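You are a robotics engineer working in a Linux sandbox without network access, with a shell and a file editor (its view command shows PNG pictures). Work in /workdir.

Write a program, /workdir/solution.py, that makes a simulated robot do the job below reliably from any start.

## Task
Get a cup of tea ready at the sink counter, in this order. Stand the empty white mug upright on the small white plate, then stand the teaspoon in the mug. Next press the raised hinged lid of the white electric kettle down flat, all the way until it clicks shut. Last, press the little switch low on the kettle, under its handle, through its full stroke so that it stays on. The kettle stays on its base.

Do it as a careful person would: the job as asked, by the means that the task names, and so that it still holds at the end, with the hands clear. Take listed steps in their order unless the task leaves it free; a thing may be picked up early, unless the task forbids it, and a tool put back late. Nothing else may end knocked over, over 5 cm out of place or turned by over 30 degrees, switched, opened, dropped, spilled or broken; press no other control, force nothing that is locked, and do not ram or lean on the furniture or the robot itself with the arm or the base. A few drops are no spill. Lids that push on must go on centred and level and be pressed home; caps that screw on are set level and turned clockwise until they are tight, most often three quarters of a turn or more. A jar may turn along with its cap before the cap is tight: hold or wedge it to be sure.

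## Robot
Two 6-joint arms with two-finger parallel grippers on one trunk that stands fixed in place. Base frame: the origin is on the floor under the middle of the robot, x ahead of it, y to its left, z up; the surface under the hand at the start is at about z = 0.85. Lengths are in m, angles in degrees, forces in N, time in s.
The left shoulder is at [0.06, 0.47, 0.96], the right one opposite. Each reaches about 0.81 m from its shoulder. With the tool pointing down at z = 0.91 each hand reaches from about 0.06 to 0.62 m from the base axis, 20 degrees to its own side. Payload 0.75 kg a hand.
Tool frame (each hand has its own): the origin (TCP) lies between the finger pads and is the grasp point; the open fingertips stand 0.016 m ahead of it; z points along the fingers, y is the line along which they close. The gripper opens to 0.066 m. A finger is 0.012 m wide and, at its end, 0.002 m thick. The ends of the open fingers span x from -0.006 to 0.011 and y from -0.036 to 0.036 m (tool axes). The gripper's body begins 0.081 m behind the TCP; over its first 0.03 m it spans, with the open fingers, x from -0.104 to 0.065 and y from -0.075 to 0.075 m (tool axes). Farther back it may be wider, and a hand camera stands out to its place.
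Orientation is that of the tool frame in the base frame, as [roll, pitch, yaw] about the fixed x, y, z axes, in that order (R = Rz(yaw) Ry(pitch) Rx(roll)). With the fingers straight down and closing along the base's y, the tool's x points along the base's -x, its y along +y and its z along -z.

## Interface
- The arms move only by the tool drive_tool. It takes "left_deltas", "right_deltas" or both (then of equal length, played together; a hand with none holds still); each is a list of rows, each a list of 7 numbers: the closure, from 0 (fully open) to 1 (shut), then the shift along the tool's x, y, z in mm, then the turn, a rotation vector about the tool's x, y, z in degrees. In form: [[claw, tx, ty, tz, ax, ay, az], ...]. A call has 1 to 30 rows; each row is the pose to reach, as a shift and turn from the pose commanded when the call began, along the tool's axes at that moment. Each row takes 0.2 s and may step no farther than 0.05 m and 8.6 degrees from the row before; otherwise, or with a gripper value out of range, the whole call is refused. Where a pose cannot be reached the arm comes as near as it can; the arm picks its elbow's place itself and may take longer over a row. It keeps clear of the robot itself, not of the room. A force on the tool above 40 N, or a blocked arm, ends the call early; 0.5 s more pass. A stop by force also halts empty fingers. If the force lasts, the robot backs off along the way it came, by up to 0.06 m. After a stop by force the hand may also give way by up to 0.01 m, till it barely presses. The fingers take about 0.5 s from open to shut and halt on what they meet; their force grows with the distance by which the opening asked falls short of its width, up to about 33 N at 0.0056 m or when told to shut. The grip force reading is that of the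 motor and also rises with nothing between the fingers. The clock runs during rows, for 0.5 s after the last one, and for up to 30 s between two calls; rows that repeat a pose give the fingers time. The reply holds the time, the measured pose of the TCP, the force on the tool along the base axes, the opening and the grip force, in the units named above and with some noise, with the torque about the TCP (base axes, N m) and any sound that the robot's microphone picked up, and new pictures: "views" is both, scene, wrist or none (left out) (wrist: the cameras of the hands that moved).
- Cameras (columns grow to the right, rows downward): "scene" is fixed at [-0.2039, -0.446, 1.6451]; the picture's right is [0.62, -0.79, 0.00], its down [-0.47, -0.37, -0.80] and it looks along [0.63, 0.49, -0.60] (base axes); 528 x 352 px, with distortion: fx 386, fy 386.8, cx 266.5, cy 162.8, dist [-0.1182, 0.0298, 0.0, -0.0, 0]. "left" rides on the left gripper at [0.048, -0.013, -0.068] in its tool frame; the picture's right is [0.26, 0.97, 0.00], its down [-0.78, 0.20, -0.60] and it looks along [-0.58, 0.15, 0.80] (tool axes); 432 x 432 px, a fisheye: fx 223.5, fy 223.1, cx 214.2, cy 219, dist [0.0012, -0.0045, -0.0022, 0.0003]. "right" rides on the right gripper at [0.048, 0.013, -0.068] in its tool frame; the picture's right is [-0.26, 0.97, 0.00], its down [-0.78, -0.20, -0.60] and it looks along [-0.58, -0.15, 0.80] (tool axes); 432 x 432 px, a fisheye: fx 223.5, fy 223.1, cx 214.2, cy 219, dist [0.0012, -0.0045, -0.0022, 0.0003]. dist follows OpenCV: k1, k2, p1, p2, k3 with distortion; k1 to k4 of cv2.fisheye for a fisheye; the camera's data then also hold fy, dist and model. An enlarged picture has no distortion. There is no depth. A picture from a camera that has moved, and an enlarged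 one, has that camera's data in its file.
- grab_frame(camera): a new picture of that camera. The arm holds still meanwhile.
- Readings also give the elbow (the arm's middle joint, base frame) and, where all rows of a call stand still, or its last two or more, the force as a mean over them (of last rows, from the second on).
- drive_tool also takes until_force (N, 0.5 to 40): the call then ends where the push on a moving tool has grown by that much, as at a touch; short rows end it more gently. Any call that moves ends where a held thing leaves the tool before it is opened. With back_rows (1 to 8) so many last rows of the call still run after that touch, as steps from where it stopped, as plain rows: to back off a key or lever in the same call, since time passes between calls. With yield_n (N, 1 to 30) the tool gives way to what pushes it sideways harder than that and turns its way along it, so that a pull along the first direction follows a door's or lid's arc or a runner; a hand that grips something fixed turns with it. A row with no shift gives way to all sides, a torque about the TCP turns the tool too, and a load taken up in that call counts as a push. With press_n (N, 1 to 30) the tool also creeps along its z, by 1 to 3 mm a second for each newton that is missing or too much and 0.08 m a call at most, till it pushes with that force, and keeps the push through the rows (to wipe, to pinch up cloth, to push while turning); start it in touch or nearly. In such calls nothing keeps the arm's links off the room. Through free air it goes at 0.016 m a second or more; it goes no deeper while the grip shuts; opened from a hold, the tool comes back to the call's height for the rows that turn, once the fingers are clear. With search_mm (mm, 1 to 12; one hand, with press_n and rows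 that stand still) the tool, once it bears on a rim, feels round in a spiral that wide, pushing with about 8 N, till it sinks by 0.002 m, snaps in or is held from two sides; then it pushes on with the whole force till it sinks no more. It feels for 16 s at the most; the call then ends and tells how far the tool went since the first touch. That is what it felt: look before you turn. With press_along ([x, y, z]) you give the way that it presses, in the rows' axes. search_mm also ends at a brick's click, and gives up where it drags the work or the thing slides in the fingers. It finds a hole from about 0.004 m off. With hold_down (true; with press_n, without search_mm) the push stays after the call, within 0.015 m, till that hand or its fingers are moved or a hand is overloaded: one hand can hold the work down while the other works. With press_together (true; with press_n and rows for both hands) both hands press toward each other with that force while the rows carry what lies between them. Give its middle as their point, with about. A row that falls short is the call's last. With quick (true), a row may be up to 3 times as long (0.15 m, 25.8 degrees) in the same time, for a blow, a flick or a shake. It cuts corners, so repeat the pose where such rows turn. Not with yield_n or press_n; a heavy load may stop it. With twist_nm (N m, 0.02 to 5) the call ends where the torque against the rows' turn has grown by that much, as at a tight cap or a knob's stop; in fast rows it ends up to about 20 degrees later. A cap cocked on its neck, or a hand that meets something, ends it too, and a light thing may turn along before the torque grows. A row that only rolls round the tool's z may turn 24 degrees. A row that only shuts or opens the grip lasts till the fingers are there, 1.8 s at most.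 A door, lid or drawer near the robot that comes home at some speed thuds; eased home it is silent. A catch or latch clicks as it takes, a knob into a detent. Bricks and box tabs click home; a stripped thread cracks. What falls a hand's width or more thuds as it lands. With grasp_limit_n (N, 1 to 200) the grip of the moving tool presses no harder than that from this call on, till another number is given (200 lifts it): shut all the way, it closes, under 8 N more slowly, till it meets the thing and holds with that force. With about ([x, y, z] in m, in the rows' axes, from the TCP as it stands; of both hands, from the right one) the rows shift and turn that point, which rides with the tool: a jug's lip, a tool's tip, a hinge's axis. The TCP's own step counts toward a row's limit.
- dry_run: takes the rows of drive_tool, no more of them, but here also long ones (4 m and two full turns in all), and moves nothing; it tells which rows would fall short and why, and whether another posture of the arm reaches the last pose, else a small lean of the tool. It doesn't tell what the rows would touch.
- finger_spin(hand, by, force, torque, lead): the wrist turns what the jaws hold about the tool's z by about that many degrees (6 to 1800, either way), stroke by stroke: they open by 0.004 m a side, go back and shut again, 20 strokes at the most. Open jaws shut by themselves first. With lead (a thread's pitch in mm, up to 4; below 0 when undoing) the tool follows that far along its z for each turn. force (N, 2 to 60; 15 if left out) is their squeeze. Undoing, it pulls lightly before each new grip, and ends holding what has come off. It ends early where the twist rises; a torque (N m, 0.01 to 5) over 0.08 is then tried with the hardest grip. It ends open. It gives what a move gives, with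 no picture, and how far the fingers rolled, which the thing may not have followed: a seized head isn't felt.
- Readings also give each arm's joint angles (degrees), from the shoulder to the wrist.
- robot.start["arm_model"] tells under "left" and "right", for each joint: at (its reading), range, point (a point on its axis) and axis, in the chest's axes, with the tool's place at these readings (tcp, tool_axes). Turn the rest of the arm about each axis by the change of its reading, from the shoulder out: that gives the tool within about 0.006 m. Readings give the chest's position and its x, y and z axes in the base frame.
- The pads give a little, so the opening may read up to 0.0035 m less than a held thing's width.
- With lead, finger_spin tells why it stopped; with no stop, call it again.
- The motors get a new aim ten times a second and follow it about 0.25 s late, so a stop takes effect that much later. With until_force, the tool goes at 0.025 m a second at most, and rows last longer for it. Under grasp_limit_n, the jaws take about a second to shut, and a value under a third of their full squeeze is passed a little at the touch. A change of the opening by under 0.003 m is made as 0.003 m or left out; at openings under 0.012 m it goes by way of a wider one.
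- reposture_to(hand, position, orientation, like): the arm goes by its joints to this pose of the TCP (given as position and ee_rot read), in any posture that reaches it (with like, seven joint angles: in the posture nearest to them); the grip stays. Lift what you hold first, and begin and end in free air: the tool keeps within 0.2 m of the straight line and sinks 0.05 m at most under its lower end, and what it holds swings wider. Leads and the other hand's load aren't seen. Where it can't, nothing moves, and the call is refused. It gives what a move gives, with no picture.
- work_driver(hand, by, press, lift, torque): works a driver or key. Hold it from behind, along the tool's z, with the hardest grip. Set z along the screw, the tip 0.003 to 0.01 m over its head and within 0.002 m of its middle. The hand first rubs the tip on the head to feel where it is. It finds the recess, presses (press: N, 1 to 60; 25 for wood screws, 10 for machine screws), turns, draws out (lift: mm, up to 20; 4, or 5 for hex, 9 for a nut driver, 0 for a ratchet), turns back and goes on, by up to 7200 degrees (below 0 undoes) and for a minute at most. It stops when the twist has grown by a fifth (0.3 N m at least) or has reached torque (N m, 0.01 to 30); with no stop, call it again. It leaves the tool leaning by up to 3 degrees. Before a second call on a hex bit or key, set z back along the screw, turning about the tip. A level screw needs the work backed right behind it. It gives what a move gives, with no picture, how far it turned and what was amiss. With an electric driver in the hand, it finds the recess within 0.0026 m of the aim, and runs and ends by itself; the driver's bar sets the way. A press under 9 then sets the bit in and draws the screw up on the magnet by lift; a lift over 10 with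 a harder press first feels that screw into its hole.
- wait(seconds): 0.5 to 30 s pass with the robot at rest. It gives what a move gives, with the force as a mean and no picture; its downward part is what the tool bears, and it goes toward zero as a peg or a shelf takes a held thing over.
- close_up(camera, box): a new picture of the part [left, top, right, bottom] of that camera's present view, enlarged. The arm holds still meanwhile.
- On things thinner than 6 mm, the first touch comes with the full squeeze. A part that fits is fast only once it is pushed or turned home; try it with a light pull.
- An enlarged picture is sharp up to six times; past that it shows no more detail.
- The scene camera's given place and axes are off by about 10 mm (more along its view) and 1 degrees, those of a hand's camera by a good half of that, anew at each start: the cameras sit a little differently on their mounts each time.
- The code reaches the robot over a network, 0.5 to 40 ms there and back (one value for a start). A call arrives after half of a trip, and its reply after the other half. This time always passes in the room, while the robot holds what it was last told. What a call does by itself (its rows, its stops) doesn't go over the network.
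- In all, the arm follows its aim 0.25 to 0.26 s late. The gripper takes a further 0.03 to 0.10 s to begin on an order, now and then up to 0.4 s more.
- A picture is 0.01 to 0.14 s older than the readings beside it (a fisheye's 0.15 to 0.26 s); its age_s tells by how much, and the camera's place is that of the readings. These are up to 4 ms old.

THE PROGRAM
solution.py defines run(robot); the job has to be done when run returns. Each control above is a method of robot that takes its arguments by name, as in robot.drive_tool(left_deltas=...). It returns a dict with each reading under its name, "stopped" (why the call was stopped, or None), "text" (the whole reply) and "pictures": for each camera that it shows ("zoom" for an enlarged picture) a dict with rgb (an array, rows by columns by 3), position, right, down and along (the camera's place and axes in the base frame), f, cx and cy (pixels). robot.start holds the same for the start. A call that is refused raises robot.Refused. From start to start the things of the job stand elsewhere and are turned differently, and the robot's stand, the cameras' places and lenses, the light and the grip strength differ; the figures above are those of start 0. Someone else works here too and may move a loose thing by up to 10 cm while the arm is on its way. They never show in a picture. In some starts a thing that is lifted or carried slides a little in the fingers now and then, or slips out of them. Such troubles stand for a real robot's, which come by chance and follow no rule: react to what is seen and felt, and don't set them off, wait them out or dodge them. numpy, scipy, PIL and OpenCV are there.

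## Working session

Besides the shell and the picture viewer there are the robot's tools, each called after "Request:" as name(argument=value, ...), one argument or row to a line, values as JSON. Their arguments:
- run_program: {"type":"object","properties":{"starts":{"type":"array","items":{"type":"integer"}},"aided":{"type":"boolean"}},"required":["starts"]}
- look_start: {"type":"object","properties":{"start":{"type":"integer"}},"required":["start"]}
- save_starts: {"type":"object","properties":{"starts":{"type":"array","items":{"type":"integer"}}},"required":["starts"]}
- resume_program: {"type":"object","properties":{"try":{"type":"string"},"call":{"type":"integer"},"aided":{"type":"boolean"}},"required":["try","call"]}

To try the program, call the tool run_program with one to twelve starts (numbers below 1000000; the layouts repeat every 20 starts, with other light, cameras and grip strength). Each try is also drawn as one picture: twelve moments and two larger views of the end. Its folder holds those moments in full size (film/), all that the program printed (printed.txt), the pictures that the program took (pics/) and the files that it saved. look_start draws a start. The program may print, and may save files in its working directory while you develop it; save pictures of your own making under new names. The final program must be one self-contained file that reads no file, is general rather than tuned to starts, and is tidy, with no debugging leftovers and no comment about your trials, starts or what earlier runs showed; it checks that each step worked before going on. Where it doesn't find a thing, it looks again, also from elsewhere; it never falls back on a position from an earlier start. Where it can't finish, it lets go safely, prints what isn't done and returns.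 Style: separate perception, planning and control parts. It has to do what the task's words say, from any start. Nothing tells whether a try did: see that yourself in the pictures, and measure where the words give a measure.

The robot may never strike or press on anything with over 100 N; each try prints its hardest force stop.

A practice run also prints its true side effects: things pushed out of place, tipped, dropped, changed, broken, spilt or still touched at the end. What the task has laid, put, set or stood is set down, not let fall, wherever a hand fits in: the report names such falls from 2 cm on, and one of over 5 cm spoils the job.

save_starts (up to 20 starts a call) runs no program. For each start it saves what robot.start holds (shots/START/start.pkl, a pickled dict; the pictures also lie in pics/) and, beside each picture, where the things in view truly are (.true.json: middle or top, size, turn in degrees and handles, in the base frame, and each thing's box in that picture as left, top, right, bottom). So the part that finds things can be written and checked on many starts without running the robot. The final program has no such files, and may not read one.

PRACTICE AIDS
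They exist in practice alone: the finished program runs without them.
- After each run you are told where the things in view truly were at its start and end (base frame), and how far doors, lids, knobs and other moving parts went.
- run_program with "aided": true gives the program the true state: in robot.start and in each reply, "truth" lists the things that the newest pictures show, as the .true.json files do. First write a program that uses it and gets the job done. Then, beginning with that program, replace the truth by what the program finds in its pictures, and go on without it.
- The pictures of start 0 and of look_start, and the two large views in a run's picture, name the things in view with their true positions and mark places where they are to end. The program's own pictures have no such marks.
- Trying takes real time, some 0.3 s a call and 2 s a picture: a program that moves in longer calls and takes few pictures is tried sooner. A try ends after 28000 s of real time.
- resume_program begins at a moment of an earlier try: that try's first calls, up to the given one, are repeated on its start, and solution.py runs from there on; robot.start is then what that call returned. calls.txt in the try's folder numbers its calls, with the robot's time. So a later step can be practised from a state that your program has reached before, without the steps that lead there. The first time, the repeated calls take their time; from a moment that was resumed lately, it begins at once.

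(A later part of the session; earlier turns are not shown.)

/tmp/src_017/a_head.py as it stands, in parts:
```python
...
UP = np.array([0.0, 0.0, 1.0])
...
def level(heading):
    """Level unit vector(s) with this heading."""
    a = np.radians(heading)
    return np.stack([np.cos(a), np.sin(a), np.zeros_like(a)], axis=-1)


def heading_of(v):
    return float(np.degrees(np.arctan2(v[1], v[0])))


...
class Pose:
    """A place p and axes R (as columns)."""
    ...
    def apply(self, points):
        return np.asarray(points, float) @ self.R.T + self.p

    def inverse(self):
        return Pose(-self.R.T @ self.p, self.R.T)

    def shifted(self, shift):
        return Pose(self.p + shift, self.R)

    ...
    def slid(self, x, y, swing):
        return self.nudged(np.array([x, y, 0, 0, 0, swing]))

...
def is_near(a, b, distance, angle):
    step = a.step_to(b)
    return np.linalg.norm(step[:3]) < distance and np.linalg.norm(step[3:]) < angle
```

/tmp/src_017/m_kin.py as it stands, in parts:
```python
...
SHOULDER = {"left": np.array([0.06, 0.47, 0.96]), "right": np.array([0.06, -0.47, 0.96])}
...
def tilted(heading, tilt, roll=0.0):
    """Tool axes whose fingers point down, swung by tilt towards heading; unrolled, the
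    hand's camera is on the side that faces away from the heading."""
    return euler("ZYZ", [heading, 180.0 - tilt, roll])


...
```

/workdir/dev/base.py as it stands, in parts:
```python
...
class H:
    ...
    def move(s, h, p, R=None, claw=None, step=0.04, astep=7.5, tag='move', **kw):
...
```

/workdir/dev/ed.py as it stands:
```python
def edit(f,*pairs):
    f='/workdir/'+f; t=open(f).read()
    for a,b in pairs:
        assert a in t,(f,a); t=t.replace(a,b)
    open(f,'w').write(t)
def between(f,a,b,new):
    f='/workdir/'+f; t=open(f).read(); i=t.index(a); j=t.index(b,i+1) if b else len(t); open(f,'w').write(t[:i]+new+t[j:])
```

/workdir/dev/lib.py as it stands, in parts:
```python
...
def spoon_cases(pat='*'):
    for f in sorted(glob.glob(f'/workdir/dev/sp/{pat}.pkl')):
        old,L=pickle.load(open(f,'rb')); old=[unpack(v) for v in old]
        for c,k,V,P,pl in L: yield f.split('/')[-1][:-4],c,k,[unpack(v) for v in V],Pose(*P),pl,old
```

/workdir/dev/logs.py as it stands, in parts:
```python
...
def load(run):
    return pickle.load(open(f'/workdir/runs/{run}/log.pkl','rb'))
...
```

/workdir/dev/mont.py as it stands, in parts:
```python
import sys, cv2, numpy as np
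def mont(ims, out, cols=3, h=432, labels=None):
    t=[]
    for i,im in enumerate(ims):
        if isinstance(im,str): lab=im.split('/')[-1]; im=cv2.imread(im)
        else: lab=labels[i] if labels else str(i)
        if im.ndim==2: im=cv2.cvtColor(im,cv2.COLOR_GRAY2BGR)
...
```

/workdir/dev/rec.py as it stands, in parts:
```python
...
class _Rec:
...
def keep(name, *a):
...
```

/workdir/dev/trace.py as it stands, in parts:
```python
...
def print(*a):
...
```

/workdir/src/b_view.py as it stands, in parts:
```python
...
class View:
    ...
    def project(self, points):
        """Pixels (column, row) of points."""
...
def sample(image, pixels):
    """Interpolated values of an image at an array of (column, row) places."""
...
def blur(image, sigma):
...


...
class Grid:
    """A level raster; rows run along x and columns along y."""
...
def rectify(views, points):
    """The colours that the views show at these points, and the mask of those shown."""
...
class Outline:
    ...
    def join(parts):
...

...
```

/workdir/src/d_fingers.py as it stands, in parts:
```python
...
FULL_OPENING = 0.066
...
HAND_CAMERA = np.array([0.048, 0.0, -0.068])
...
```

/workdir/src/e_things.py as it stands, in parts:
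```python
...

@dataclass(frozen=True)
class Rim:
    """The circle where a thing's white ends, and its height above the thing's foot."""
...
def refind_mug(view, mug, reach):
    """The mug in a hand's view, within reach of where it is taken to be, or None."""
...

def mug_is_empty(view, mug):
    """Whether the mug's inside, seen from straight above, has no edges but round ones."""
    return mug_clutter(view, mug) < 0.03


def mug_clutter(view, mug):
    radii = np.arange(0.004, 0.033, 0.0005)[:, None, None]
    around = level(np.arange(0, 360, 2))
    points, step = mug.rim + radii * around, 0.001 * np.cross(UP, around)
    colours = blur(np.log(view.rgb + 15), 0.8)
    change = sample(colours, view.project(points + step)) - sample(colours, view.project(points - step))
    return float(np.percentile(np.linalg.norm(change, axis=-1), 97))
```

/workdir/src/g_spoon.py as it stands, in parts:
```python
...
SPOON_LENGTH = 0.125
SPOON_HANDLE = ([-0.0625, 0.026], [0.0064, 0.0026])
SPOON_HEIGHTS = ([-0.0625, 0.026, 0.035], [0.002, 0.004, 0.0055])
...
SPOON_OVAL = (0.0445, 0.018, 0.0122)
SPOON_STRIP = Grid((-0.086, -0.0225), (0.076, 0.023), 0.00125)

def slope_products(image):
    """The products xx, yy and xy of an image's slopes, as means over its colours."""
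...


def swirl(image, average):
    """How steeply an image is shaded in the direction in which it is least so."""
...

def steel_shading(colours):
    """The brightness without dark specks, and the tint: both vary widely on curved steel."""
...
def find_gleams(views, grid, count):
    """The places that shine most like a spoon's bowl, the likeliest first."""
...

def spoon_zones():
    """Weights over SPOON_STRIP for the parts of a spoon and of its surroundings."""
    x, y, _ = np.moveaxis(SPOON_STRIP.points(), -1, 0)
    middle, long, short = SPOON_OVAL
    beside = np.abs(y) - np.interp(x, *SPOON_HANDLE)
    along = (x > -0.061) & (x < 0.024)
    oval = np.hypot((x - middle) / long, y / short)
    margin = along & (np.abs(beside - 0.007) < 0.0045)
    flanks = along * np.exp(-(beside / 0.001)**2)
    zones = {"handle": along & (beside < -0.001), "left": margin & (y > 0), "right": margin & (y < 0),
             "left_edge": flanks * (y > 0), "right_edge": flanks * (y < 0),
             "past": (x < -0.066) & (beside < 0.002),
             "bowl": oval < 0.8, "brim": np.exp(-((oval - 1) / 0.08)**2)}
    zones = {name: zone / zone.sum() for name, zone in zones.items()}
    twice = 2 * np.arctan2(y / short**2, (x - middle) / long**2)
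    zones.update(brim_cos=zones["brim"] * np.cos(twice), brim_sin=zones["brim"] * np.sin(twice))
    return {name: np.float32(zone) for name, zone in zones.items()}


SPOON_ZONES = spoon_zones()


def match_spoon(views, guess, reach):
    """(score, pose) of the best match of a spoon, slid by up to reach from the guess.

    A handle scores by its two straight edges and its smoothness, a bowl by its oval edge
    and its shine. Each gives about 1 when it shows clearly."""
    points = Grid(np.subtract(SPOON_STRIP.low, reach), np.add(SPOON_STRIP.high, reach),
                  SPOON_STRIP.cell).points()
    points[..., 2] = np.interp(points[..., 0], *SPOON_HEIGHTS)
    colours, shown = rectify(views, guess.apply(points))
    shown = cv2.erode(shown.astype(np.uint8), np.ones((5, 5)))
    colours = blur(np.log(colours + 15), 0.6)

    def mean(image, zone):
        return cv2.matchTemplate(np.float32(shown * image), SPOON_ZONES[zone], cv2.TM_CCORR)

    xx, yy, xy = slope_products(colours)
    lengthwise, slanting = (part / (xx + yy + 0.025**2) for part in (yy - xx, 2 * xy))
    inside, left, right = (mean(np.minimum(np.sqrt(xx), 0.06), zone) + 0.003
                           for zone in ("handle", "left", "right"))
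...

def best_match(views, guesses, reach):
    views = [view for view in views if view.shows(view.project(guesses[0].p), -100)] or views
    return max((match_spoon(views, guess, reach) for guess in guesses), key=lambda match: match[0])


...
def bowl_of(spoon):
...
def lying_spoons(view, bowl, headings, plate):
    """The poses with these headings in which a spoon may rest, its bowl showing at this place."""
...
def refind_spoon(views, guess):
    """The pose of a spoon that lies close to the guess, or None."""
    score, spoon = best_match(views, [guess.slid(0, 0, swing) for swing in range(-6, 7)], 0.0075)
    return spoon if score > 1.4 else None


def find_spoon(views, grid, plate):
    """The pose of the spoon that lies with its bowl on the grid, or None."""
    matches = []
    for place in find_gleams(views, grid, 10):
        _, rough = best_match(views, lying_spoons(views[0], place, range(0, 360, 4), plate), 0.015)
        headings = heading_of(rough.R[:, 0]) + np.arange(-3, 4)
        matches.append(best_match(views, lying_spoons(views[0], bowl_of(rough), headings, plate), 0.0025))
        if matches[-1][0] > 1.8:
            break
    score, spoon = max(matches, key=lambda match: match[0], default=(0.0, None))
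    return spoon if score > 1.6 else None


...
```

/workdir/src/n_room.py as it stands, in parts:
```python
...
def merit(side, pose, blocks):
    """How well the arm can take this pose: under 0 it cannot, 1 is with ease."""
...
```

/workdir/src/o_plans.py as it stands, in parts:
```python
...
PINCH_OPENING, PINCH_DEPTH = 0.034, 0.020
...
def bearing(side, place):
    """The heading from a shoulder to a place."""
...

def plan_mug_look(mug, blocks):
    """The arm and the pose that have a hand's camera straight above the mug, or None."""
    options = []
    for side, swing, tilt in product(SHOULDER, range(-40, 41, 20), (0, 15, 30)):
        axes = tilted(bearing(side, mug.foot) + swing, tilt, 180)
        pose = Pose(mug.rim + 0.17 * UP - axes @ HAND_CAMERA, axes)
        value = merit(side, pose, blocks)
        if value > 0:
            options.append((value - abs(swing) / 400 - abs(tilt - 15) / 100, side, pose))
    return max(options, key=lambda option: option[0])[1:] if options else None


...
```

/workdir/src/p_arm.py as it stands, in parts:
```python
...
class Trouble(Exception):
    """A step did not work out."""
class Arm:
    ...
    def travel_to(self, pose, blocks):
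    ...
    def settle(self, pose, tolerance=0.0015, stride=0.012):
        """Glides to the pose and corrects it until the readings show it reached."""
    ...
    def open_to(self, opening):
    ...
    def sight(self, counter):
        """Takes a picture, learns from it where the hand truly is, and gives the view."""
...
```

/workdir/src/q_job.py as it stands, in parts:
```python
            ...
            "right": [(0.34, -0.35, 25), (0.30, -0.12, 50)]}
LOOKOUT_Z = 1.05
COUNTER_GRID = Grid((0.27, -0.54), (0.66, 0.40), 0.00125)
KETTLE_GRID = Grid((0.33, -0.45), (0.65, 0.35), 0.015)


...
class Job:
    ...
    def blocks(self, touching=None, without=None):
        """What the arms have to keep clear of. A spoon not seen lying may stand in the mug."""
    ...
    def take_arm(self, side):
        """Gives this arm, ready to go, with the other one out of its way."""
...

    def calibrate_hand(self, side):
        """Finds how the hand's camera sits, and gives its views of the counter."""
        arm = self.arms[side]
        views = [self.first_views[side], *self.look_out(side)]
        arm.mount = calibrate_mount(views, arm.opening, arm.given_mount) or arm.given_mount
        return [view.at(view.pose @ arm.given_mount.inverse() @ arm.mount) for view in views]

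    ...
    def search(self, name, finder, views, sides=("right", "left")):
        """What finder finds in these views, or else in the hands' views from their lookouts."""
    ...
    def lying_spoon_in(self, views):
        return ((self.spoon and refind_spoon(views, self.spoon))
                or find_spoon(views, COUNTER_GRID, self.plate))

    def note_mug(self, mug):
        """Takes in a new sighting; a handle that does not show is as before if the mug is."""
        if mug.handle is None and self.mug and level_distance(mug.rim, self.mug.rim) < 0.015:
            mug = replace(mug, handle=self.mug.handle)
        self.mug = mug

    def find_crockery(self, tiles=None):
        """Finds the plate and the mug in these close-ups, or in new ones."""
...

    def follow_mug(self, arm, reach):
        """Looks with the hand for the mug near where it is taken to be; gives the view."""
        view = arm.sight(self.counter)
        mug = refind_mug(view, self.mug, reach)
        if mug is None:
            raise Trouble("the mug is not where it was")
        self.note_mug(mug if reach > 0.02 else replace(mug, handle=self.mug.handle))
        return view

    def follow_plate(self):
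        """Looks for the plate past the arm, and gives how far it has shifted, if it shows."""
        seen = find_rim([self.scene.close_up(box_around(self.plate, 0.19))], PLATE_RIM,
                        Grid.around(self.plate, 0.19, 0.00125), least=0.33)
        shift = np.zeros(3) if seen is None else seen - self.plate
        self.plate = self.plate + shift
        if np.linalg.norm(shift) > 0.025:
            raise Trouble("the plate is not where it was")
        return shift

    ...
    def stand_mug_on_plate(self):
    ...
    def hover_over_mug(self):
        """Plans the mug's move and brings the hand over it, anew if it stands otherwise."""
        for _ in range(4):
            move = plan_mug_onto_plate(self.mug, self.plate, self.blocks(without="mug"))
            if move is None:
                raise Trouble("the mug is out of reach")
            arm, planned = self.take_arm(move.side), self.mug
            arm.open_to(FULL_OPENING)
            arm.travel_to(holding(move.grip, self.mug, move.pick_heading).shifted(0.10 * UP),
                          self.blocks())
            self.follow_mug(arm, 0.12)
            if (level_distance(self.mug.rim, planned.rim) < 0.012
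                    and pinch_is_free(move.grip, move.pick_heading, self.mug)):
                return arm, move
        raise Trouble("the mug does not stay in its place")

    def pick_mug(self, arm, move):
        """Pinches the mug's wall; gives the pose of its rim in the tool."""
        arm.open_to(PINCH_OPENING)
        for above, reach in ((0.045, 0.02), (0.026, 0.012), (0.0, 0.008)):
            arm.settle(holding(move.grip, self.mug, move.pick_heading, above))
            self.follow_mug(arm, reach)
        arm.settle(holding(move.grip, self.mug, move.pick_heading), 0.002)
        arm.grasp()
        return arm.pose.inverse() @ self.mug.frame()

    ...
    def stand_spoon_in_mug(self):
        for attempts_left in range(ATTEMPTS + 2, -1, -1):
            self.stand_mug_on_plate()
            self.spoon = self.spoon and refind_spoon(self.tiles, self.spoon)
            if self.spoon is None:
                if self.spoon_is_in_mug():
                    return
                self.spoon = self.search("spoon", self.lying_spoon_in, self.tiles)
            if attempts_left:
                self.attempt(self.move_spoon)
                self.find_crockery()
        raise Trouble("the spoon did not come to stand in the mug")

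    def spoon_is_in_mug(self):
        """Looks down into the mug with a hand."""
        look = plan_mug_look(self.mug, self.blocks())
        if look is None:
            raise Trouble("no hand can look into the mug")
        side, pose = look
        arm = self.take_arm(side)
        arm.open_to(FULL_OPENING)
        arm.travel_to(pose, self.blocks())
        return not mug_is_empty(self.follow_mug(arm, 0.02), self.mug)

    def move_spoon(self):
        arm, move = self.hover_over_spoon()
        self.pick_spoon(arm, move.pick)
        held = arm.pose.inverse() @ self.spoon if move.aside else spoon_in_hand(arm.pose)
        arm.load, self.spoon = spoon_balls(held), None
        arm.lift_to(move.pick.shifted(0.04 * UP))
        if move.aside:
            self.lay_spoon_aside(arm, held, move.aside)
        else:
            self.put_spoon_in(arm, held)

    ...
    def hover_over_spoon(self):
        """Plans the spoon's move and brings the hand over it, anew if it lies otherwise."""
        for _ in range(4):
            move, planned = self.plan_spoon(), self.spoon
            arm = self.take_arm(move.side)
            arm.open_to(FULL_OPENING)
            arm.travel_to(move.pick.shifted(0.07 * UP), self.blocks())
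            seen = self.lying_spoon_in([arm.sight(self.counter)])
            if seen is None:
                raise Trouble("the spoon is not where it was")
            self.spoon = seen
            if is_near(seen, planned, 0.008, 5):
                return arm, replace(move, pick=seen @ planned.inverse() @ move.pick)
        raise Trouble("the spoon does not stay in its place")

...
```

```bash
cd /workdir && cat src/p_arm.py dev/trace.py dev/drop.py dev/ed.py
```

```text
# ======================================================================================
# Control: one arm
# ======================================================================================

DEAD_BAND = np.array([0.17, 0.90, 0.40, 0.20, 0.25, 0.20])
ROWS_PER_CALL = 14
PRESS_STEP = 0.003
PARKING_WAY = np.array([[92.0, -15, 87, 0, 108, 0], [93.0, 29, 60, 0, 82, 0]])


class Trouble(Exception):
    """A step did not work out."""


class Arm:
    """Moves a hand to true poses, allowing for its joints' offsets and friction."""

    def __init__(self, robot, side):
        self.robot, self.side = robot, side
        self.offset = np.zeros(6)
        self.lead = np.zeros(6)
        self.claw = 0.0
        self.sounds, self.trail, self.load = [], None, ()
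        self.reply = robot.start
        self.given_mount = self.read_pose.inverse() @ View.of(robot.start["pictures"][side]).pose
        self.mount = self.given_mount

    @property
    def read_pose(self):
        return Pose(np.array(self.reply[f"{self.side}_position"], float),
                    euler("xyz", self.reply[f"{self.side}_ee_rot"]))

    @property
    def joints(self):
        """The joint angles as read."""
        return joints_for(self.side, self.read_pose)

    @property
    def pose(self):
        return self.pose_at(self.joints)

    @property
    def opening(self):
        return float(self.reply[f"{self.side}_gripper_width"])

    @property
    def is_holding(self):
        return self.trail is not None and self.opening > 0.002

    @property
    def is_home(self):
        return np.abs(self.joints + self.offset - HOME).max() < 8

    @property
    def is_parked(self):
        return self.joints[0] * OUTWARD[self.side] > PARKING_WAY[0, 0] - 20

    def pose_at(self, joints):
        return tool_pose(self.side, joints + self.offset)

    def joints_at(self, pose):
        return wrap(joints_for(self.side, pose) - self.offset)

    def is_truly_at(self, pose):
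        self.offset = wrap(joints_for(self.side, pose) - self.joints)

    def _send(self, rows, **options):
        try:
            self.reply = self.robot.drive_tool(**{f"{self.side}_deltas": rows}, views="none",
                                               **options)
        except self.robot.Refused as refusal:
            raise Trouble(f"the {self.side} arm refused a move") from refusal
        self.sounds.append(str(self.reply.get("heard")))

    def _drive(self, path, hold):
        """One call along joint angles; each joint's command leads it by its dead band."""
        previous, lead = self.joints, self.lead
        origin = tool_pose(self.side, previous + lead).inverse()
        rows = []
        for joints in path:
            change = joints - previous
            lead = np.where(np.abs(change) > 0.04, DEAD_BAND * np.sign(change), lead)
            previous = np.where(np.abs(change) > 0.04, joints, previous)
            step = origin @ tool_pose(self.side, joints + lead)
            rows.append([self.claw, *(1000 * step.p), *turn_of(step.R)])
        rows = np.array(rows + rows[-1:] * hold).tolist()
        self._send(rows)
        self.lead = np.clip(path[-1] + lead - self.joints, -DEAD_BAND, DEAD_BAND)
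        if self.reply["stopped"]:
            self.lead = np.zeros(6)
            raise Trouble(f"the {self.side} arm met something, or lost what it held")

    def follow(self, path):
        """Runs along joint angles, a row each."""
        for first in range(0, len(path), ROWS_PER_CALL):
            part = path[first:first + ROWS_PER_CALL]
            self._drive(part, hold=int(first + len(part) == len(path)))
            if self.trail is not None:
                self.trail.extend(part)

    def swing(self, joints):
        """Moves all joints evenly to these angles."""
        start = self.joints
        poses = [tool_pose(self.side, q) for q in np.linspace(start, joints, 25)]
        steps = np.array([a.step_to(b) for a, b in zip(poses, poses[1:])])
        rows = 24 * max(np.linalg.norm(steps[:, :3], axis=1).max() / 0.028,
                        np.linalg.norm(steps[:, 3:], axis=1).max() / 5.5,
                        np.abs(joints - start).max() / 24 / 10)
        self.follow(np.linspace(start, joints, int(rows) + 2)[1:])

    def park(self):
        """Swings from home out to the arm's own side."""
        for joints in PARKING_WAY:
            self.swing(np.r_[OUTWARD[self.side] * joints[0], joints[1:]])

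    def unpark(self):
        self.swing(np.r_[self.joints[0], PARKING_WAY[0, 1:]])
        self.swing(HOME - self.offset)

    def travel(self, goal, blocks):
        """Swings to true joint angles by a way that keeps clear of the blocks."""
        route = plan_route(self.side, self.joints + self.offset, goal, blocks, self.opening, self.load)
        if route is None:
            raise Trouble(f"the {self.side} arm has no clear way")
        for joints in route:
            self.swing(np.clip(joints - self.offset, JOINT_LOW - 4, JOINT_HIGH + 4))

    def travel_to(self, pose, blocks):
        self.travel(joints_for(self.side, pose), blocks)

    def roll_if_clear(self, roll, blocks):
        """Turns the last joint to this true angle where the hand is, if it has room to."""
        here = self.joints + self.offset
        route = [here, np.r_[here[:5], roll]]
        if route_clearance(self.side, route, blocks, self.opening, self.load) > 0.015:
            self.swing(route[1] - self.offset)

    def glide(self, poses, stride=0.012):
        """Moves the tool along straight lines through these poses, stride in each row."""
        path = []
        for a, b in zip([self.pose] + poses, poses):
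            step = a.step_to(b)
            rows = int(max(np.linalg.norm(step[:3]) / stride, np.linalg.norm(step[3:]) / 4.0)) + 1
            path += [self.joints_at(a.towards(b, k / rows)) for k in range(1, rows + 1)]
        self.follow(path)

    def settle(self, pose, tolerance=0.0015, stride=0.012):
        """Glides to the pose and corrects it until the readings show it reached."""
        for _ in range(6):
            left = self.pose.step_to(pose)
            if np.linalg.norm(left[:3]) < tolerance and np.linalg.norm(left[3:]) < 1.0:
                return
            self.glide([pose], stride)
        if np.linalg.norm(self.pose.p - pose.p) > tolerance + 0.004:
            raise Trouble(f"the {self.side} hand did not get to its place")

    def press_down(self, depth, give, until=lambda: False, step=PRESS_STEP):
        """Goes straight down in steps, by depth at most, until the arm has given way by give
        or until() holds, then takes the push back. Tells whether one of these ended it."""
        start, behind, ended = self.pose, 0.0, False
        while start.p[2] - self.pose.p[2] < depth and not ended:
            aim = start.shifted((self.pose.p[2] - start.p[2] - step) * UP)
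            self.glide([aim])
            short = self.pose.p[2] - aim.p[2]
            behind = behind + short if short > 0.4 * step else max(behind + short, 0) / 2
            ended = until() or behind >= give
        self._send([[self.claw, *(1000 * behind * UP @ self.read_pose.R), 0.0, 0.0, 0.0]])
        return ended

    def heard_click(self):
        return any("click" in sound for sound in self.sounds)

    def hold(self, rows=1):
        self._send([[self.claw] + [0.0] * 6] * rows)

    def open_to(self, opening):
        self.claw = float(np.clip(1 - opening / FULL_OPENING, 0, 1))
        self.trail, self.load = None, ()
        self.hold(4)

    def grasp(self):
        """Shuts the fingers slowly."""
        self.claw = 1.0
        self._send([[1.0] + [0.0] * 6] * 6, grasp_limit_n=100)
        self.trail = [self.joints]

    def lift_to(self, pose):
        """Lifts what it has grasped; a way back leads to here."""
        self.settle(pose, 0.003, 0.006)
        self.trail = [self.joints]

    def set_down(self):
        """Lowers what it holds until that meets something, and lets go."""
        with suppress(Trouble):
            self.press_down(self.pose.p[2] - COUNTER_Z, 0.002)
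        self.open_to(PINCH_OPENING)

    def put_back(self):
        """Takes what it holds back the way it came, as far as it can, and sets it down."""
        way = self.trail[::-1]
        with suppress(Trouble):
            self.swing(way[0])
            self.follow(way)
        self.set_down()

    def back_off(self, distance):
        self.glide([self.pose.shifted(-distance * self.pose.R[:, 2])], 0.008)

    def picture(self):
        """The hand camera's view, placed by the arm's present estimate."""
        self.hold()
        view = View.of(self.robot.grab_frame(camera=self.side)["pictures"][self.side])
        return self.placed(view)

    def placed(self, view):
        return replace(view, pose=self.pose @ self.mount,
                       hidden=finger_mask(view, self.mount, self.opening))

    def sight(self, counter):
        """Takes a picture, learns from it where the hand truly is, and gives the view."""
        view = self.picture()
        sighting = counter.locate(view)
        if sighting is None:
            return view
        self.is_truly_at(sighting.view.pose @ self.mount.inverse())
        return sighting.view


# ---- dev tracing (not part of the final program)
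def _fmt(x):
    if isinstance(x, Pose): return 'P' + str(np.round(1000 * x.p, 1).tolist()) + 'h%.0f' % heading_of(x.R[:, 0]) + 'z' + str(np.round(x.R[:, 2], 2).tolist())
    if isinstance(x, Mug): return 'Mug%s %s %s' % (np.round(1000 * x.foot, 1).tolist(), x.handle, '' if x.lean == UPRIGHT else np.round(x.lean))
    if isinstance(x, MugMove): return 'Move %s tilt %.0f y%+.0f %s %.0f %.0f m%.2f' % (x.side, angle_between(x.grip.R[:, 2], -UP), np.sign(x.grip.p[1]), 'top' if x.grip.R[0, 0] > 0 else 'und', x.pick_heading, x.place_heading, x.merit)
    if isinstance(x, np.ndarray): return str(np.round(x * (1000 if x.size == 3 else 1), 1).tolist()) if x.size < 7 else 'arr'
    if isinstance(x, (float, np.floating)): return '%.3g' % x
    if isinstance(x, tuple): return '(' + ', '.join(_fmt(y) for y in x) + ')'
    if isinstance(x, (View, Arm, list)): return type(x).__name__
    return str(x)[:90]
def _trace(owner, name, before=False):
    f = getattr(owner, name) if owner else globals()[name]
    def g(*a, **k):
        if before: note('>', name, *[_fmt(x) for x in a[1:] if isinstance(x, (Trouble, str))])
        out = f(*a, **k)
        if not before: note(name, _fmt(out))
        return out
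    setattr(owner, name, g) if owner else globals().__setitem__(name, g)
for _n in ('find_kettle', 'refine_kettle', 'find_jug_flank', 'find_mug', 'find_spoon', 'refind_spoon', 'find_leaning_mug', 'mug_clutter', 'plan_mug_look', 'plan_mug_onto_plate', 'plan_lid_push', 'plan_switch_push', 'lid_angle', 'lamp_is_lit'): _trace(None, _n)
for _n in ('stand_mug_on_plate', 'stand_spoon_in_mug', 'shut_lid', 'switch_on', 'let_go', 'withdraw'): _trace(Job, _n, True)
def _wrap(owner, name):
    def deco(g):
        f = getattr(owner, name) if owner else globals()[name]
        h = lambda *a, **k: g(f, *a, **k)
        setattr(owner, name, h) if owner else globals().__setitem__(name, h)
    return deco
_SH = []
@_wrap(None, 'fit_rim')
def _(f, *a, **k):
    out = f(*a, **k); _SH.append(round(float(out[1]), 2)); return out
@_wrap(None, 'find_rim')
def _(f, views, rim, *a, **k):
    del _SH[:]; out = f(views, rim, *a, **k); note('  rim', 'plate' if rim is PLATE_RIM else 'mug', _fmt(out) if rim is PLATE_RIM else '', _SH); return out
@_wrap(None, 'refind_rim')
def _(f, view, rim, guess):
    del _SH[:]; out = f(view, rim, guess); note('held', _fmt(out), 'moved', out and np.round(guess.step_to(out) * [1000, 1000, 1000, 1, 1, 1], 1), max(_SH), len(_SH)); return out
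@_wrap(None, 'calibrate_mount')
def _(f, views, opening, given):
    out = f(views, opening, given); note('mount', out and np.round(given.step_to(out) * [1000, 1000, 1000, 1, 1, 1], 1)); return out
_N = [0]
@_wrap(CounterMap, 'locate')
def _(f, *a, **k):
    out = f(*a, **k); _N[0] = out and len(out.points); return out
@_wrap(SceneCamera, 'map_counter')
def _(f, s, *a):
    out = f(s, *a); keep('scene', s.view.pose); note('scene', np.round(s.given_pose.step_to(s.view.pose) * [1000, 1000, 1000, 1, 1, 1], 1)); return out
@_wrap(Arm, 'sight')
def _(f, a, *r, **k):
    before = a.pose; v = f(a, *r, **k); keep('view', a.side, v.pose, a.opening); keep('mount', a.side, a.mount)
    note('  sight', a.side[0], _N[0], np.round(before.step_to(a.pose) * [1000, 1000, 1000, 1, 1, 1]).astype(int), 'tip', np.round(1000 * a.pose.apply(FINGERTIP)).astype(int), 'open %.1f' % (1000 * a.opening)); return v
@_wrap(Arm, 'press_down')
def _(f, a, *r, **k):
    z = []; g = a.glide
    def glide(*x): g(*x); z.append('%.1f/%.0f%s' % (1000 * (a.pose.apply(FINGERTIP)[2] - COUNTER_Z), a.reply[a.side + '_wrist_force'][2], '*' if a.reply.get('heard') else ''))
    z0 = a.pose.apply(FINGERTIP)[2]; a.glide = glide
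    try: return f(a, *r, **k)
    finally: del a.glide; note('press %.1f' % (1000 * (z0 - COUNTER_Z)), ' '.join(z))
@_wrap(Arm, '_send')
def _(f, a, rows, **k):
    f(a, rows, **k)
    if a.reply.get('heard') or a.reply['stopped']: note('!!', a.reply.get('heard'), a.reply['stopped'])
@_wrap(None, 'best_match')
def _(f, views, guesses, *a, **k):
    out = f(views, guesses, *a, **k)
    if len(guesses) < 60: note('    match %.2f' % out[0], np.round(guesses[len(guesses) // 2].step_to(out[1]) * [1000, 1000, 1000, 1, 1, 1]).astype(int))
    return out
@_wrap(Job, 'lying_spoon_in')
def _(f, s, views):
    out = f(s, views)
    if out: keep('spoon', out)
    return out
@_wrap(Job, 'spoon_is_in_mug')
def _(f, s):
    out = f(s); keep('inmug', s.mug.foot, out); return out
@_wrap(Job, 'plan_spoon')
def _(f, s):
    p = f(s); note('pick', p.side, 'at %.0f' % (62.5 - 1000 * s.spoon.inverse().apply(p.pick.apply(FINGERTIP))[0]), 'skew %.0f' % wrap(heading_of(np.cross(p.pick.R[:, 1], UP)) - heading_of(s.spoon.R[:, 0])), 'pitch %.0f' % angle_between(p.pick.R[:, 2], -UP), np.round(joints_for(p.side, p.pick)), 'aside', _fmt(p.aside)); return p
def print(*a):
    note('PRINT', *a); __import__('builtins').print(*a)
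# ---- dev only: lets go of things in mid-carry, to practise the recovery
_MODE = 'MODE'
_rng = None
def _truth(name):
    for _, _, r in _REC.log[::-1]:
        for t in r.get('truth') or []:
            if t['name'] == name: return t
def _tell(job):
    for name in ('teaspoon', 'white mug', 'small enamel plate'):
        t = _truth(name); keep('truth', name, t)
        if t and name != ('white mug' if _MODE == 'spoon' else 'teaspoon'): note('TRUTH', name, t['centre'], t.get('yaw'), t.get('tilt'), t.get('foot_top_z'))
def _spoon_drops(job):
    job.stand_mug_on_plate()
    follow = Arm.follow; state = {}
    def f(a, path):
        if len(a.load) and 'd' in state:
            for k, q in enumerate(path):
                if level_distance(a.pose_at(q).apply(a.load[2][:3]), job.plate) < state['d']:
                    del state['d']; follow(a, path[:k + 1]); a.open_to(0.03); raise Trouble('dev drop')
        follow(a, path)
    Arm.follow = f
    put = Job.put_spoon_in
    def g(s, *a):
        if state.setdefault('n', 0) < 4: state['n'] += 1; state['d'] = _rng.uniform(0.055, 0.13)
        try: put(s, *a)
        finally: state.pop('d', None)
    Job.put_spoon_in = g
    for k in range(11):
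        job.find_crockery(); keep('tiles', job.plate, job.mug.foot); _tell(job)
        job.spoon = None
        if k == 0 or level_distance(_truth('teaspoon')['centre'], job.mug.foot) < 0.035:
            job.spoon_is_in_mug()
            if k: break
        t = _truth('teaspoon'); true = resting_spoon(np.array(t['centre']) + 0.0445 * level(t['yaw']), t['yaw'], job.plate)
        seen = job.lying_spoon_in(job.tiles)
        note('SPOON', 'true', _fmt(true), 'seen', seen and np.round(true.step_to(seen) * [1000, 1000, 1000, 1, 1, 1]))
        if not lies_flat(true):
            for v in job.look_out('right'): keep('lookout')
        job.spoon = seen if seen and is_near(seen, true, 0.02, 15) else true
        job.attempt(job.move_spoon)
def _mug_drops(job):
    job.stand_mug_on_plate()
    down = Job.set_mug_down
    def drop(s, arm, move, held):
        arm.open_to(0.02); s.mug = Mug(move.target); raise Trouble('dev drop')
    plan = plan_mug_onto_plate
    def anywhere(mug, plate, blocks):
        for _ in range(6):
            target = plate + _rng.uniform(0.035, 0.105) * level(_rng.uniform(40, 150) * _rng.choice([1, 1, -1]))
            moves = [m for m in (plan_mug_move(side, mug, target, blocks) for side in SHOULDER) if m]
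            if moves:
                best = max(moves, key=lambda m: m.merit); note('to', _fmt(best), _fmt(target - plate)); state['m'] = best; return best
    state = {}
    Job.set_mug_down = drop; globals()['plan_mug_onto_plate'] = anywhere
    for k in range(5):
        job.attempt(job.move_mug)
        try: job.find_crockery()
        finally: keep('tiles', job.plate, job.mug.foot); _tell(job)
    Job.set_mug_down = down; globals()['plan_mug_onto_plate'] = plan
    job.stand_mug_on_plate(); _tell(job)
def run(robot):
    global _rng
    _rng = np.random.default_rng(int(1e5 * abs(robot.start['pictures']['scene']['position'][0])))
    job = Job(robot); job.survey()
    try: (_spoon_drops if _MODE == 'spoon' else _mug_drops)(job)
    except Trouble as t: print('ended:', t)
    job.withdraw()
def edit(f,*pairs):
    f='/workdir/'+f; t=open(f).read()
    for a,b in pairs:
        assert a in t,(f,a); t=t.replace(a,b)
    open(f,'w').write(t)
def between(f,a,b,new):
    f='/workdir/'+f; t=open(f).read(); i=t.index(a); j=t.index(b,i+1) if b else len(t); open(f,'w').write(t[:i]+new+t[j:])
```

```bash
cd /workdir && cp -r src /tmp/src_018 && cat > /tmp/e.py <<'EOF'
exec(open('/workdir/dev/ed.py').read())
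edit('src/g_spoon.py',
("SPOON_STRIP = Grid((-0.086, -0.0225), (0.076, 0.023), 0.00125)", "SPOON_STRIP = Grid((-0.075, -0.025), (0.076, 0.026), 0.00125)"))
between('src/g_spoon.py','def spoon_zones','def best_match','''def spoon_zones():
    """Weights over SPOON_STRIP for the parts of a spoon and of its surroundings."""
    x, y, _ = np.moveaxis(SPOON_STRIP.points(), -1, 0)
    middle, long, short = SPOON_OVAL
    beside, past = np.abs(y) - np.interp(x, *SPOON_HANDLE), -SPOON_LENGTH / 2 - x
    along = (past < -0.0015) & (x < 0.024)
    oval = np.hypot((x - middle) / long, y / short)
    body = (beside < 0) & (past < 0) & (x < middle) | (oval < 1)
    away = SPOON_STRIP.cell * ndimage.distance_transform_edt(~body)
    margin = along & (np.abs(beside - 0.007) < 0.0045)
    flanks = along * np.exp(-(beside / 0.001)**2)
    zones = {"handle": along & (beside < -0.001), "bowl": oval < 0.8,
             "left": margin & (y > 0), "right": margin & (y < 0),
             "left_edge": flanks * (y > 0), "right_edge": flanks * (y < 0),
             "end": (beside < -0.001) * np.exp(-(past / 0.0015)**2),
             "brim": np.exp(-((oval - 1) / 0.08)**2), "around": np.abs(away - 0.008) < 0.004}
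    zones = {name: zone / zone.sum() for name, zone in zones.items()}
    twice = 2 * np.arctan2(y / short**2, (x - middle) / long**2)
    zones.update(brim_cos=zones["brim"] * np.cos(twice), brim_sin=zones["brim"] * np.sin(twice))
    return {name: np.float32(zone) for name, zone in zones.items()}


SPOON_ZONES = spoon_zones()


def clutter(colours, shown):
    """From 0 on the bare counter up to 1.6, where long edges and other tints show."""
    xx, yy, xy = (blur(part, 2.5) for part in slope_products(colours))
    red, green, blue = np.moveaxis(blur(colours, 2.5), 2, 0)
    tints = np.stack([red - blue, green - (red + blue) / 2], axis=-1)
    usual = np.median(tints[::3, ::3][shown[::3, ::3] > 0], axis=0) if shown[::3, ::3].any() else 0
    return (np.hypot(xx - yy, 2 * xy) / (xx + yy + 0.02**2)
            + np.minimum(4 * np.linalg.norm(tints - usual, axis=-1), 0.6))


def match_spoon(views, guess, reach):
    """(score, pose) of the best match of a spoon, slid by up to reach from the guess.

    A handle scores by its straight edges and its smoothness, a bowl by its oval edge and
    its shine; clutter close around them counts against it."""
    points = Grid(np.subtract(SPOON_STRIP.low, reach), np.add(SPOON_STRIP.high, reach),
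                  SPOON_STRIP.cell).points()
    points[..., 2] = np.interp(points[..., 0], *SPOON_HEIGHTS)
    colours, shown = rectify(views, guess.apply(points))
    shown = cv2.erode(shown.astype(np.uint8), np.ones((5, 5)))
    colours = blur(np.log(colours + 15), 0.6)

    def mean(image, zone):
        return cv2.matchTemplate(np.float32(shown * image), SPOON_ZONES[zone], cv2.TM_CCORR)

    xx, yy, xy = slope_products(colours)
    lengthwise, slanting = (part / (xx + yy + 0.025**2) for part in (yy - xx, 2 * xy))
    inside, left, right = (mean(np.minimum(np.sqrt(xx), 0.06), zone) + 0.003
                           for zone in ("handle", "left", "right"))
    score = np.minimum(mean(lengthwise, "left_edge"), mean(lengthwise, "right_edge"))
    score += 0.6 * np.maximum(1 - inside / np.minimum(left, right), 0)
    score += 1.5 * (mean(slanting, "brim_sin") - mean(lengthwise, "brim_cos"))
    for image in steel_shading(colours):
        score += 0.8 * np.minimum(swirl(blur(image, 1.0), lambda part: mean(part, "bowl")), 0.4)
    score += mean(1 - clutter(colours, shown), "around") - 0.4 * mean(lengthwise, "end")
    best = np.unravel_index(score.argmax(), score.shape)
    slide = np.r_[SPOON_STRIP.cell * np.array(best) - reach, 0]
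    return float(score[best]), guess.shifted(guess.R @ slide)


''')
EOF
python /tmp/e.py && cat > dev/t63.py <<'EOF'
exec(open('/workdir/dev/lib.py').read())
G=Grid((0.19,-0.54),(0.66,0.25),0.00125); rows=[]
cases=list(sorted(glob.glob('/workdir/dev/sp/*.pkl')))[int(sys.argv[1])::2]
for f in cases:
  for run,c,k,V,P,pl,old in spoon_cases(f.split('/')[-1][:-4]):
    t,best=best_match(V,[P.slid(0,0,s) for s in range(-6,7)],0.0075); false=[]; rank=None; got=None; t0=time.time()
    vac=max(best_match(V,[P.slid(*(P.R@[0,d,0])[:2],s) for s in range(-6,7,2)],0.0075)[0] for d in(.03,-.03))
    if k!='near':
      for n,place in enumerate(find_gleams(V,G,14)):
        _,rough=best_match(V,lying_spoons(V[0],place,range(0,360,4),pl),0.015)
        s,Q=best_match(V,lying_spoons(V[0],bowl_of(rough),heading_of(rough.R[:,0])+np.arange(-3,4),pl),0.0025)
        if not is_near(Q,best,.015,10): false.append((s,Q))
        elif rank is None: rank=n; got=s
    s,Q=max(false,key=lambda m:m[0],default=(0,P))
    rows.append((run,c,k,t,rank,got,s,Q.p,vac,time.time()-t0))
pickle.dump(rows,open(f'/tmp/t63_{sys.argv[1]}.pkl','wb'))
EOF
(OMP_NUM_THREADS=1 python dev/t63.py 0 & OMP_NUM_THREADS=1 python dev/t63.py 1; wait)
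```

```text
Still running in the background as job /tmp/bash_jobs.1000/58f336282a6a (pid 7302).
```

```bash
cd /workdir && cat /tmp/bash_jobs.1000/58f336282a6a/stderr | tail -5; cat > dev/t68.py <<'EOF'
import pickle,numpy as np
np.set_printoptions(precision=2,suppress=True,linewidth=170)
R=sum((pickle.load(open(f'/tmp/t63_{i}.pkl','rb')) for i in (0,1)),[])
for k in ('first','moved','far','near'):
    r=[x for x in R if x[2]==k]; r.sort(key=lambda x:x[3])
    print(k,len(r),'median %.2f'%np.median([x[3] for x in r]),'time %.1f'%np.median([x[9] for x in r]))
    print('  low true:',' '.join('%s@%d:%.2f(%s,%s)'%(x[0][1:].replace('_start','/'),x[1],x[3],x[4],x[5] and round(x[5],2)) for x in r[:9]))
    if k!='near':
        print('  ranks',sorted([x[4] for x in r if x[4] is not None])[::-1][:12],'missed',[(x[0][1:].replace('_start','/'),x[1],round(x[3],2)) for x in r if x[4] is None])
        r.sort(key=lambda x:-x[6]); print('  high false:',' '.join('%s:%.2f%s'%(x[0][1:].replace('_start','/'),x[6],(1000*x[7][:2]).round().astype(int)) for x in r[:8]))
    print('  vacated',np.sort([x[8] for x in r])[::-1][:8])
EOF
python dev/t68.py
```

```text
first 35 median 3.08 time 17.9
  low true: 18/928@22:2.38(0,2.41) 17/928@20:2.39(0,2.45) 13/37@20:2.49(2,2.5) 13/20@20:2.54(0,2.56) 12/12@20:2.55(2,2.59) 13/36@20:2.67(4,2.75) 17/34@20:2.72(1,2.75) 13/34@20:2.74(1,2.8) 10/1@20:2.79(7,2.79)
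  ranks [7, 7, 4, 4, 3, 3, 3, 2, 2, 2, 2, 2] missed []
  high false: 13/20:2.08[ 638 -201] 17/916:2.06[ 617 -423] 10/15:2.02[ 618 -463] 18/916:2.00[ 617 -422] 13/38:1.99[ 648 -212] 11/15:1.99[ 619 -463] 13/33:1.97[ 636 -149] 10/7:1.94[ 474 -314]
  vacated [1.39 1.39 1.31 1.29 1.28 1.28 1.27 1.26]
moved 13 median 2.54 time 18.4
  low true: 18/916@141:1.63(7,1.59) 18/916@259:2.20(7,2.2) 18/902@392:2.27(None,None) 18/916@351:2.31(3,2.39) 18/928@143:2.51(9,2.52) 18/916@186:2.54(0,2.56) 18/902@437:2.54(0,2.5) 18/928@179:2.61(5,2.77) 18/916@308:2.65(1,2.64)
  ranks [12, 9, 7, 7, 5, 3, 1, 1, 0, 0, 0, 0] missed [('18/902', 392, 2.27)]
  high false: 18/916:2.04[ 622 -418] 18/916:1.96[ 621 -419] 18/916:1.96[ 622 -417] 18/916:1.96[ 621 -417] 18/916:1.94[ 622 -418] 18/916:1.92[ 622 -418] 18/902:1.81[450 198] 18/902:1.80[450 198]
  vacated [1.5  1.37 1.26 1.24 1.22 1.21 1.17 1.14]
far 33 median 2.16 time 15.9
  low true: 17/908@57:1.09(None,None) 11/1@57:1.28(None,None) 18/928@66:1.31(None,None) 10/1@56:1.43(None,None) 18/928@70:1.57(None,None) 17/950@132:1.59(None,None) 17/950@171:1.70(2,1.59) 18/916@263:1.74(None,None) 18/916@105:1.79(0,1.81)
  ranks [10, 3, 2, 2, 2, 2, 1, 1, 1, 1, 1, 0] missed [('17/908', 57, 1.09), ('11/1', 57, 1.28), ('18/928', 66, 1.31), ('10/1', 56, 1.43), ('18/928', 70, 1.57), ('17/950', 132, 1.59), ('18/916', 263, 1.74), ('18/902', 160, 1.86), ('13/20', 67, 2.16)]
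  high false: 18/902:2.00[ 487 -305] 10/1:1.97[ 438 -322] 13/20:1.94[ 430 -239] 12/12:1.93[ 394 -367] 11/10:1.92[ 636 -208] 18/916:1.87[ 358 -231] 11/1:1.85[ 441 -321] 17/950:1.80[ 436 -483]
  vacated [1.3  1.28 1.22 1.22 1.21 1.19 1.19 1.17]
near 114 median 2.57 time 0.1
  low true: 18/902@462:1.43(None,None) 18/902@445:1.56(None,None) 18/902@479:1.62(None,None) 18/902@496:1.63(None,None) 18/902@409:1.92(None,None) 18/928@350:1.97(None,None) 18/928@373:1.99(None,None) 18/928@210:2.00(None,None) 18/928@233:2.03(None,None)
  vacated [1.4  1.39 1.33 1.33 1.32 1.29 1.25 1.25]
```

```bash
cd /workdir && cat > /tmp/e.py <<'EOF'
exec(open('/workdir/dev/ed.py').read())
edit('src/g_spoon.py',
("return spoon if score > 1.4 else None","return spoon if score > 1.7 else None"),
("find_gleams(views, grid, 10)","find_gleams(views, grid, 14)"),
("if matches[-1][0] > 1.8:","if matches[-1][0] > 2.4:"),
("return spoon if score > 1.6 else None","return spoon if score > 2.15 else None"))
between('src/e_things.py','def mug_is_empty',None,'''def mug_is_empty(view, mug):
    """Whether the mug's inside, seen from straight above, has no edges but round ones."""
    return mug_clutter(view, mug) < 0.4


def mug_clutter(view, mug):
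    around = level(np.arange(0, 360, 2))
    points = mug.rim + np.arange(0.004, 0.033, 0.0005)[:, None, None] * around
    colours = blur(np.log(view.rgb + 15), 0.8)
    ahead, behind = (sample(colours, view.project(points + step * np.cross(UP, around)))
                     for step in (0.001, -0.001))
    return float(np.percentile(np.linalg.norm(ahead - behind, axis=-1), 97))


''')
between('src/o_plans.py','def plan_mug_look','@dataclass(frozen=True)\nclass SpoonMove','''def plan_look_from(place, blocks):
    """The arm and the pose that have a hand's camera look down from this place, or None."""
    options = []
    for side, swing, tilt in product(SHOULDER, range(-40, 41, 20), (0, 15, 30)):
        axes = tilted(bearing(side, place) + swing, tilt, 180)
        pose = Pose(place - axes @ HAND_CAMERA, axes)
        value = merit(side, pose, blocks)
        if value > 0:
            options.append((value - abs(swing) / 400 - abs(tilt - 15) / 100, side, pose))
    return max(options, key=lambda option: option[0])[1:] if options else None


''')
edit('src/q_job.py',
("KETTLE_GRID =","SPOON_GRID = Grid((0.19, -0.54), (0.66, 0.25), 0.00125)\nKETTLE_GRID ="),
("LOOKOUT_Z = 1.05\n","LOOKOUT_Z = 1.05\nCLOSE_LOOKOUTS = np.array([(0.44, -0.33, 1.07), (0.28, -0.30, 1.07), (0.28, -0.12, 1.07),\n                           (0.42, -0.14, 1.07), (0.42, 0.08, 1.07), (0.28, 0.08, 1.07)])\n"),
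("find_spoon(views, COUNTER_GRID, self.plate))","find_spoon(views, SPOON_GRID, self.plate))"),
('''    def calibrate_hand(self, side):''','''    def look_from(self, place):
        """A hand's view down from this place, or None if no hand gets there."""
        look = plan_look_from(place, self.blocks())
        if look is None:
            return None
        side, pose = look
        arm = self.take_arm(side)
        arm.open_to(FULL_OPENING)
        arm.travel_to(pose, self.blocks())
        return arm.sight(self.counter)

    def calibrate_hand(self, side):'''),
('''    def note_mug(self, mug):''','''    def comb_for_spoon(self):
        """The lying spoon, which the hands look for from close above the counter."""
        for view in filter(None, map(self.look_from, CLOSE_LOOKOUTS)):
            spoon = find_spoon([view], SPOON_GRID, self.plate)
            if spoon is not None:
                return spoon
        raise Trouble("the spoon was not found")

    def note_mug(self, mug):'''),
('''self.spoon = self.search("spoon", self.lying_spoon_in, self.tiles)''','''self.spoon = self.lying_spoon_in(self.tiles) or self.comb_for_spoon()'''),
('''            seen = self.lying_spoon_in([arm.sight(self.counter)])
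            if seen is None:
                raise Trouble("the spoon is not where it was")
            self.spoon = seen
            if is_near(seen, planned, 0.008, 5):
                return arm, replace(move, pick=seen @ planned.inverse() @ move.pick)
''','''            seen = self.lying_spoon_in([arm.sight(self.counter)])
            self.spoon = seen or self.comb_for_spoon()
            if seen and is_near(seen, planned, 0.008, 5):
                return arm, replace(move, pick=seen @ planned.inverse() @ move.pick)
'''),
('''        arm.open_to(PINCH_OPENING)
        arm.settle(pick.shifted(0.035 * UP))
        if refind_spoon([arm.sight(self.counter)], self.spoon) is None:
            raise Trouble("the spoon is not where it was")
''','''        arm.settle(pick.shifted(0.045 * UP))
        if refind_spoon([arm.sight(self.counter)], self.spoon) is None:
            raise Trouble("the spoon is not where it was")
        arm.open_to(PINCH_OPENING)
'''))
between('src/q_job.py','    def spoon_is_in_mug','    def move_spoon','''    def spoon_is_in_mug(self):
        view = self.look_from(self.mug.rim + 0.17 * UP)
        if view is None:
            raise Trouble("no hand can look into the mug")
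        self.follow_mug(view, 0.02)
        return not mug_is_empty(view, self.mug)

''')
between('src/q_job.py','    def follow_mug','    def follow_plate','''    def follow_mug(self, view, reach):
        """Finds the mug in a hand's view, near where it is taken to be."""
        mug = refind_mug(view, self.mug, reach)
        if mug is None:
            raise Trouble("the mug is not where it was")
        self.note_mug(mug if reach > 0.02 else replace(mug, handle=self.mug.handle))

''')
edit('src/q_job.py',("self.follow_mug(arm, ","self.follow_mug(arm.sight(self.counter), "))
edit('dev/trace.py',("'plan_mug_look'","'plan_look_from'"))
EOF
python /tmp/e.py; grep -n "follow_mug\|plan_mug_look" src/*.py dev/t14.py; python dev/lint.py; cat dev/t14.py; cat dev/mk.sh
```

```text
src/q_job.py:163:    def follow_mug(self, view, reach):
src/q_job.py:211:            self.follow_mug(arm.sight(self.counter), 0.12)
src/q_job.py:222:            self.follow_mug(arm.sight(self.counter), reach)
src/q_job.py:268:        self.follow_mug(view, 0.02)
src/q_job.py:344:        self.follow_mug(arm.sight(self.counter), 0.015)
dev/t14.py:19:    sp=J.spoon; J.spoon=None; look=plan_mug_look(J.mug,J.blocks())
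unused []
undefined []
long [508, 536, 863, 1070, 1103, 1163, 1234, 1726, 1849] 2303 lines
exec(open('/workdir/dev/lib.py').read())
def layout(n):
    T={}
    for f in glob.glob(f'/workdir/shots/{n}/pics/*.true.json'):
        j=json.load(open(f)); j=j if isinstance(j,list) else j.get('things',j); T.update({t['name']:t for t in j})
    m=T['white mug']; mug=Mug((np.array(m['centre'])-0.0193*level(float(m['yaw'])))*[1,1,0]+.85*UP,float(m['yaw']))
    plate=np.array(T['small enamel plate']['centre'])*[1,1,0]+.85*UP
    K=Pose(np.array(T['kettle lid']['pivot'])-turn([0,0,-80])@LID_HINGE,turn([0,0,-80]))
    s=T['teaspoon']; return mug,plate,K,Pose(np.array(s['centre'])*[1,1,0]+.85*UP,turn([0,0,s['yaw']]))
def job_for(n):
    mug,plate,K,sp=layout(n); J=Job.__new__(Job); J.room=room_blocks(K.p[1]-.48); J.kettle=K; J.plate=plate; J.mug=mug; J.spoon=sp; J.lid=LID_OPEN; return J
if __name__=='__main__':
  for n in range(20):
    J=job_for(n); mug=J.mug; m=plan_mug_onto_plate(J.mug,J.plate,J.blocks(without='mug'))
    d='none' if m is None else f"{m.side[0]} m {m.merit:.2f} relay {level_distance(m.target,J.plate):.2f}"
    J.mug=Mug(J.plate+PLATE_FLOOR*UP,None)
    try: p=J.plan_spoon()
    except Trouble as t: print(n,t); continue
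    sp=J.spoon; J.spoon=None; look=plan_mug_look(J.mug,J.blocks())
    print(n,J.plate[:2],d,'|',p.side[0],'skew %.0f pitch %.0f'%(wrap(heading_of(np.cross(p.pick.R[:,1],UP))-heading_of(sp.R[:,0])),angle_between(p.pick.R[:,2],-UP)),p.aside is not None,look and (look[0],joints_for(*look).round(),round(merit(*look,J.blocks()),2)))
#!/bin/bash
cd /workdir; cat src/*.py "$@" dev/trace.py dev/rec.py > solution.py; python -m py_compile solution.py && python -m pyflakes solution.py 2>/dev/null | head
```

```bash
cd /workdir && sed -i 's/look=plan_mug_look(J.mug,J.blocks())/look=plan_look_from(J.mug.rim+.17*UP,J.blocks()); print("   looks",[(l and l[0][0]) for l in (plan_look_from(c,J.blocks()) for c in CLOSE_LOOKOUTS)])/' dev/t14.py && python dev/t14.py 2>&1 | cut -c1-150 | awk 'NR%2==1{a=$0;next}{print $1,a}' | head -20
cat > /tmp/extra.py <<'EOF'
# ---- dev only: gathers views of the empty mug and of the close lookouts
_stand = Job.stand_spoon_in_mug
_once = []
def _gather(job):
    if not _once:
        _once.append(1); job.stand_mug_on_plate(); job.spoon_is_in_mug()
        for place in CLOSE_LOOKOUTS:
            v = job.look_from(place); keep('close', v is not None)
        job.find_crockery()
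    _stand(job)
Job.stand_spoon_in_mug = _gather
EOF
bash dev/mk.sh /tmp/extra.py
```

```text
0    looks ['r', 'r', 'r', 'r', 'l', 'l']
1    looks ['r', 'r', 'r', 'r', 'l', 'l']
2    looks ['r', 'r', 'r', 'r', 'l', 'l']
3    looks ['r', 'r', 'r', 'r', 'l', 'l']
4    looks ['r', 'r', 'r', 'r', 'l', 'l']
5    looks ['r', 'r', 'r', 'r', 'l', 'l']
6    looks ['r', 'r', 'r', 'r', 'l', 'l']
7    looks ['r', 'r', 'r', 'r', 'l', 'l']
8    looks ['r', 'r', 'r', 'r', 'l', 'l']
9    looks ['r', 'r', 'r', 'r', 'l', 'l']
10    looks ['r', 'r', 'r', 'r', 'l', 'l']
11    looks ['r', 'r', 'r', 'r', 'l', 'l']
12    looks ['r', 'r', 'r', 'r', 'l', 'l']
13    looks ['r', 'r', 'r', 'r', 'l', 'l']
14    looks ['r', 'r', 'r', 'r', 'l', 'l']
15    looks ['r', 'r', 'r', 'r', 'l', 'l']
16    looks ['r', 'r', 'r', 'r', 'l', 'l']
17    looks ['r', 'r', 'r', 'r', 'l', 'l']
18    looks ['r', 'r', 'r', 'r', 'l', 'l']
19    looks ['r', 'r', 'r', 'r', 'l', 'l']
```

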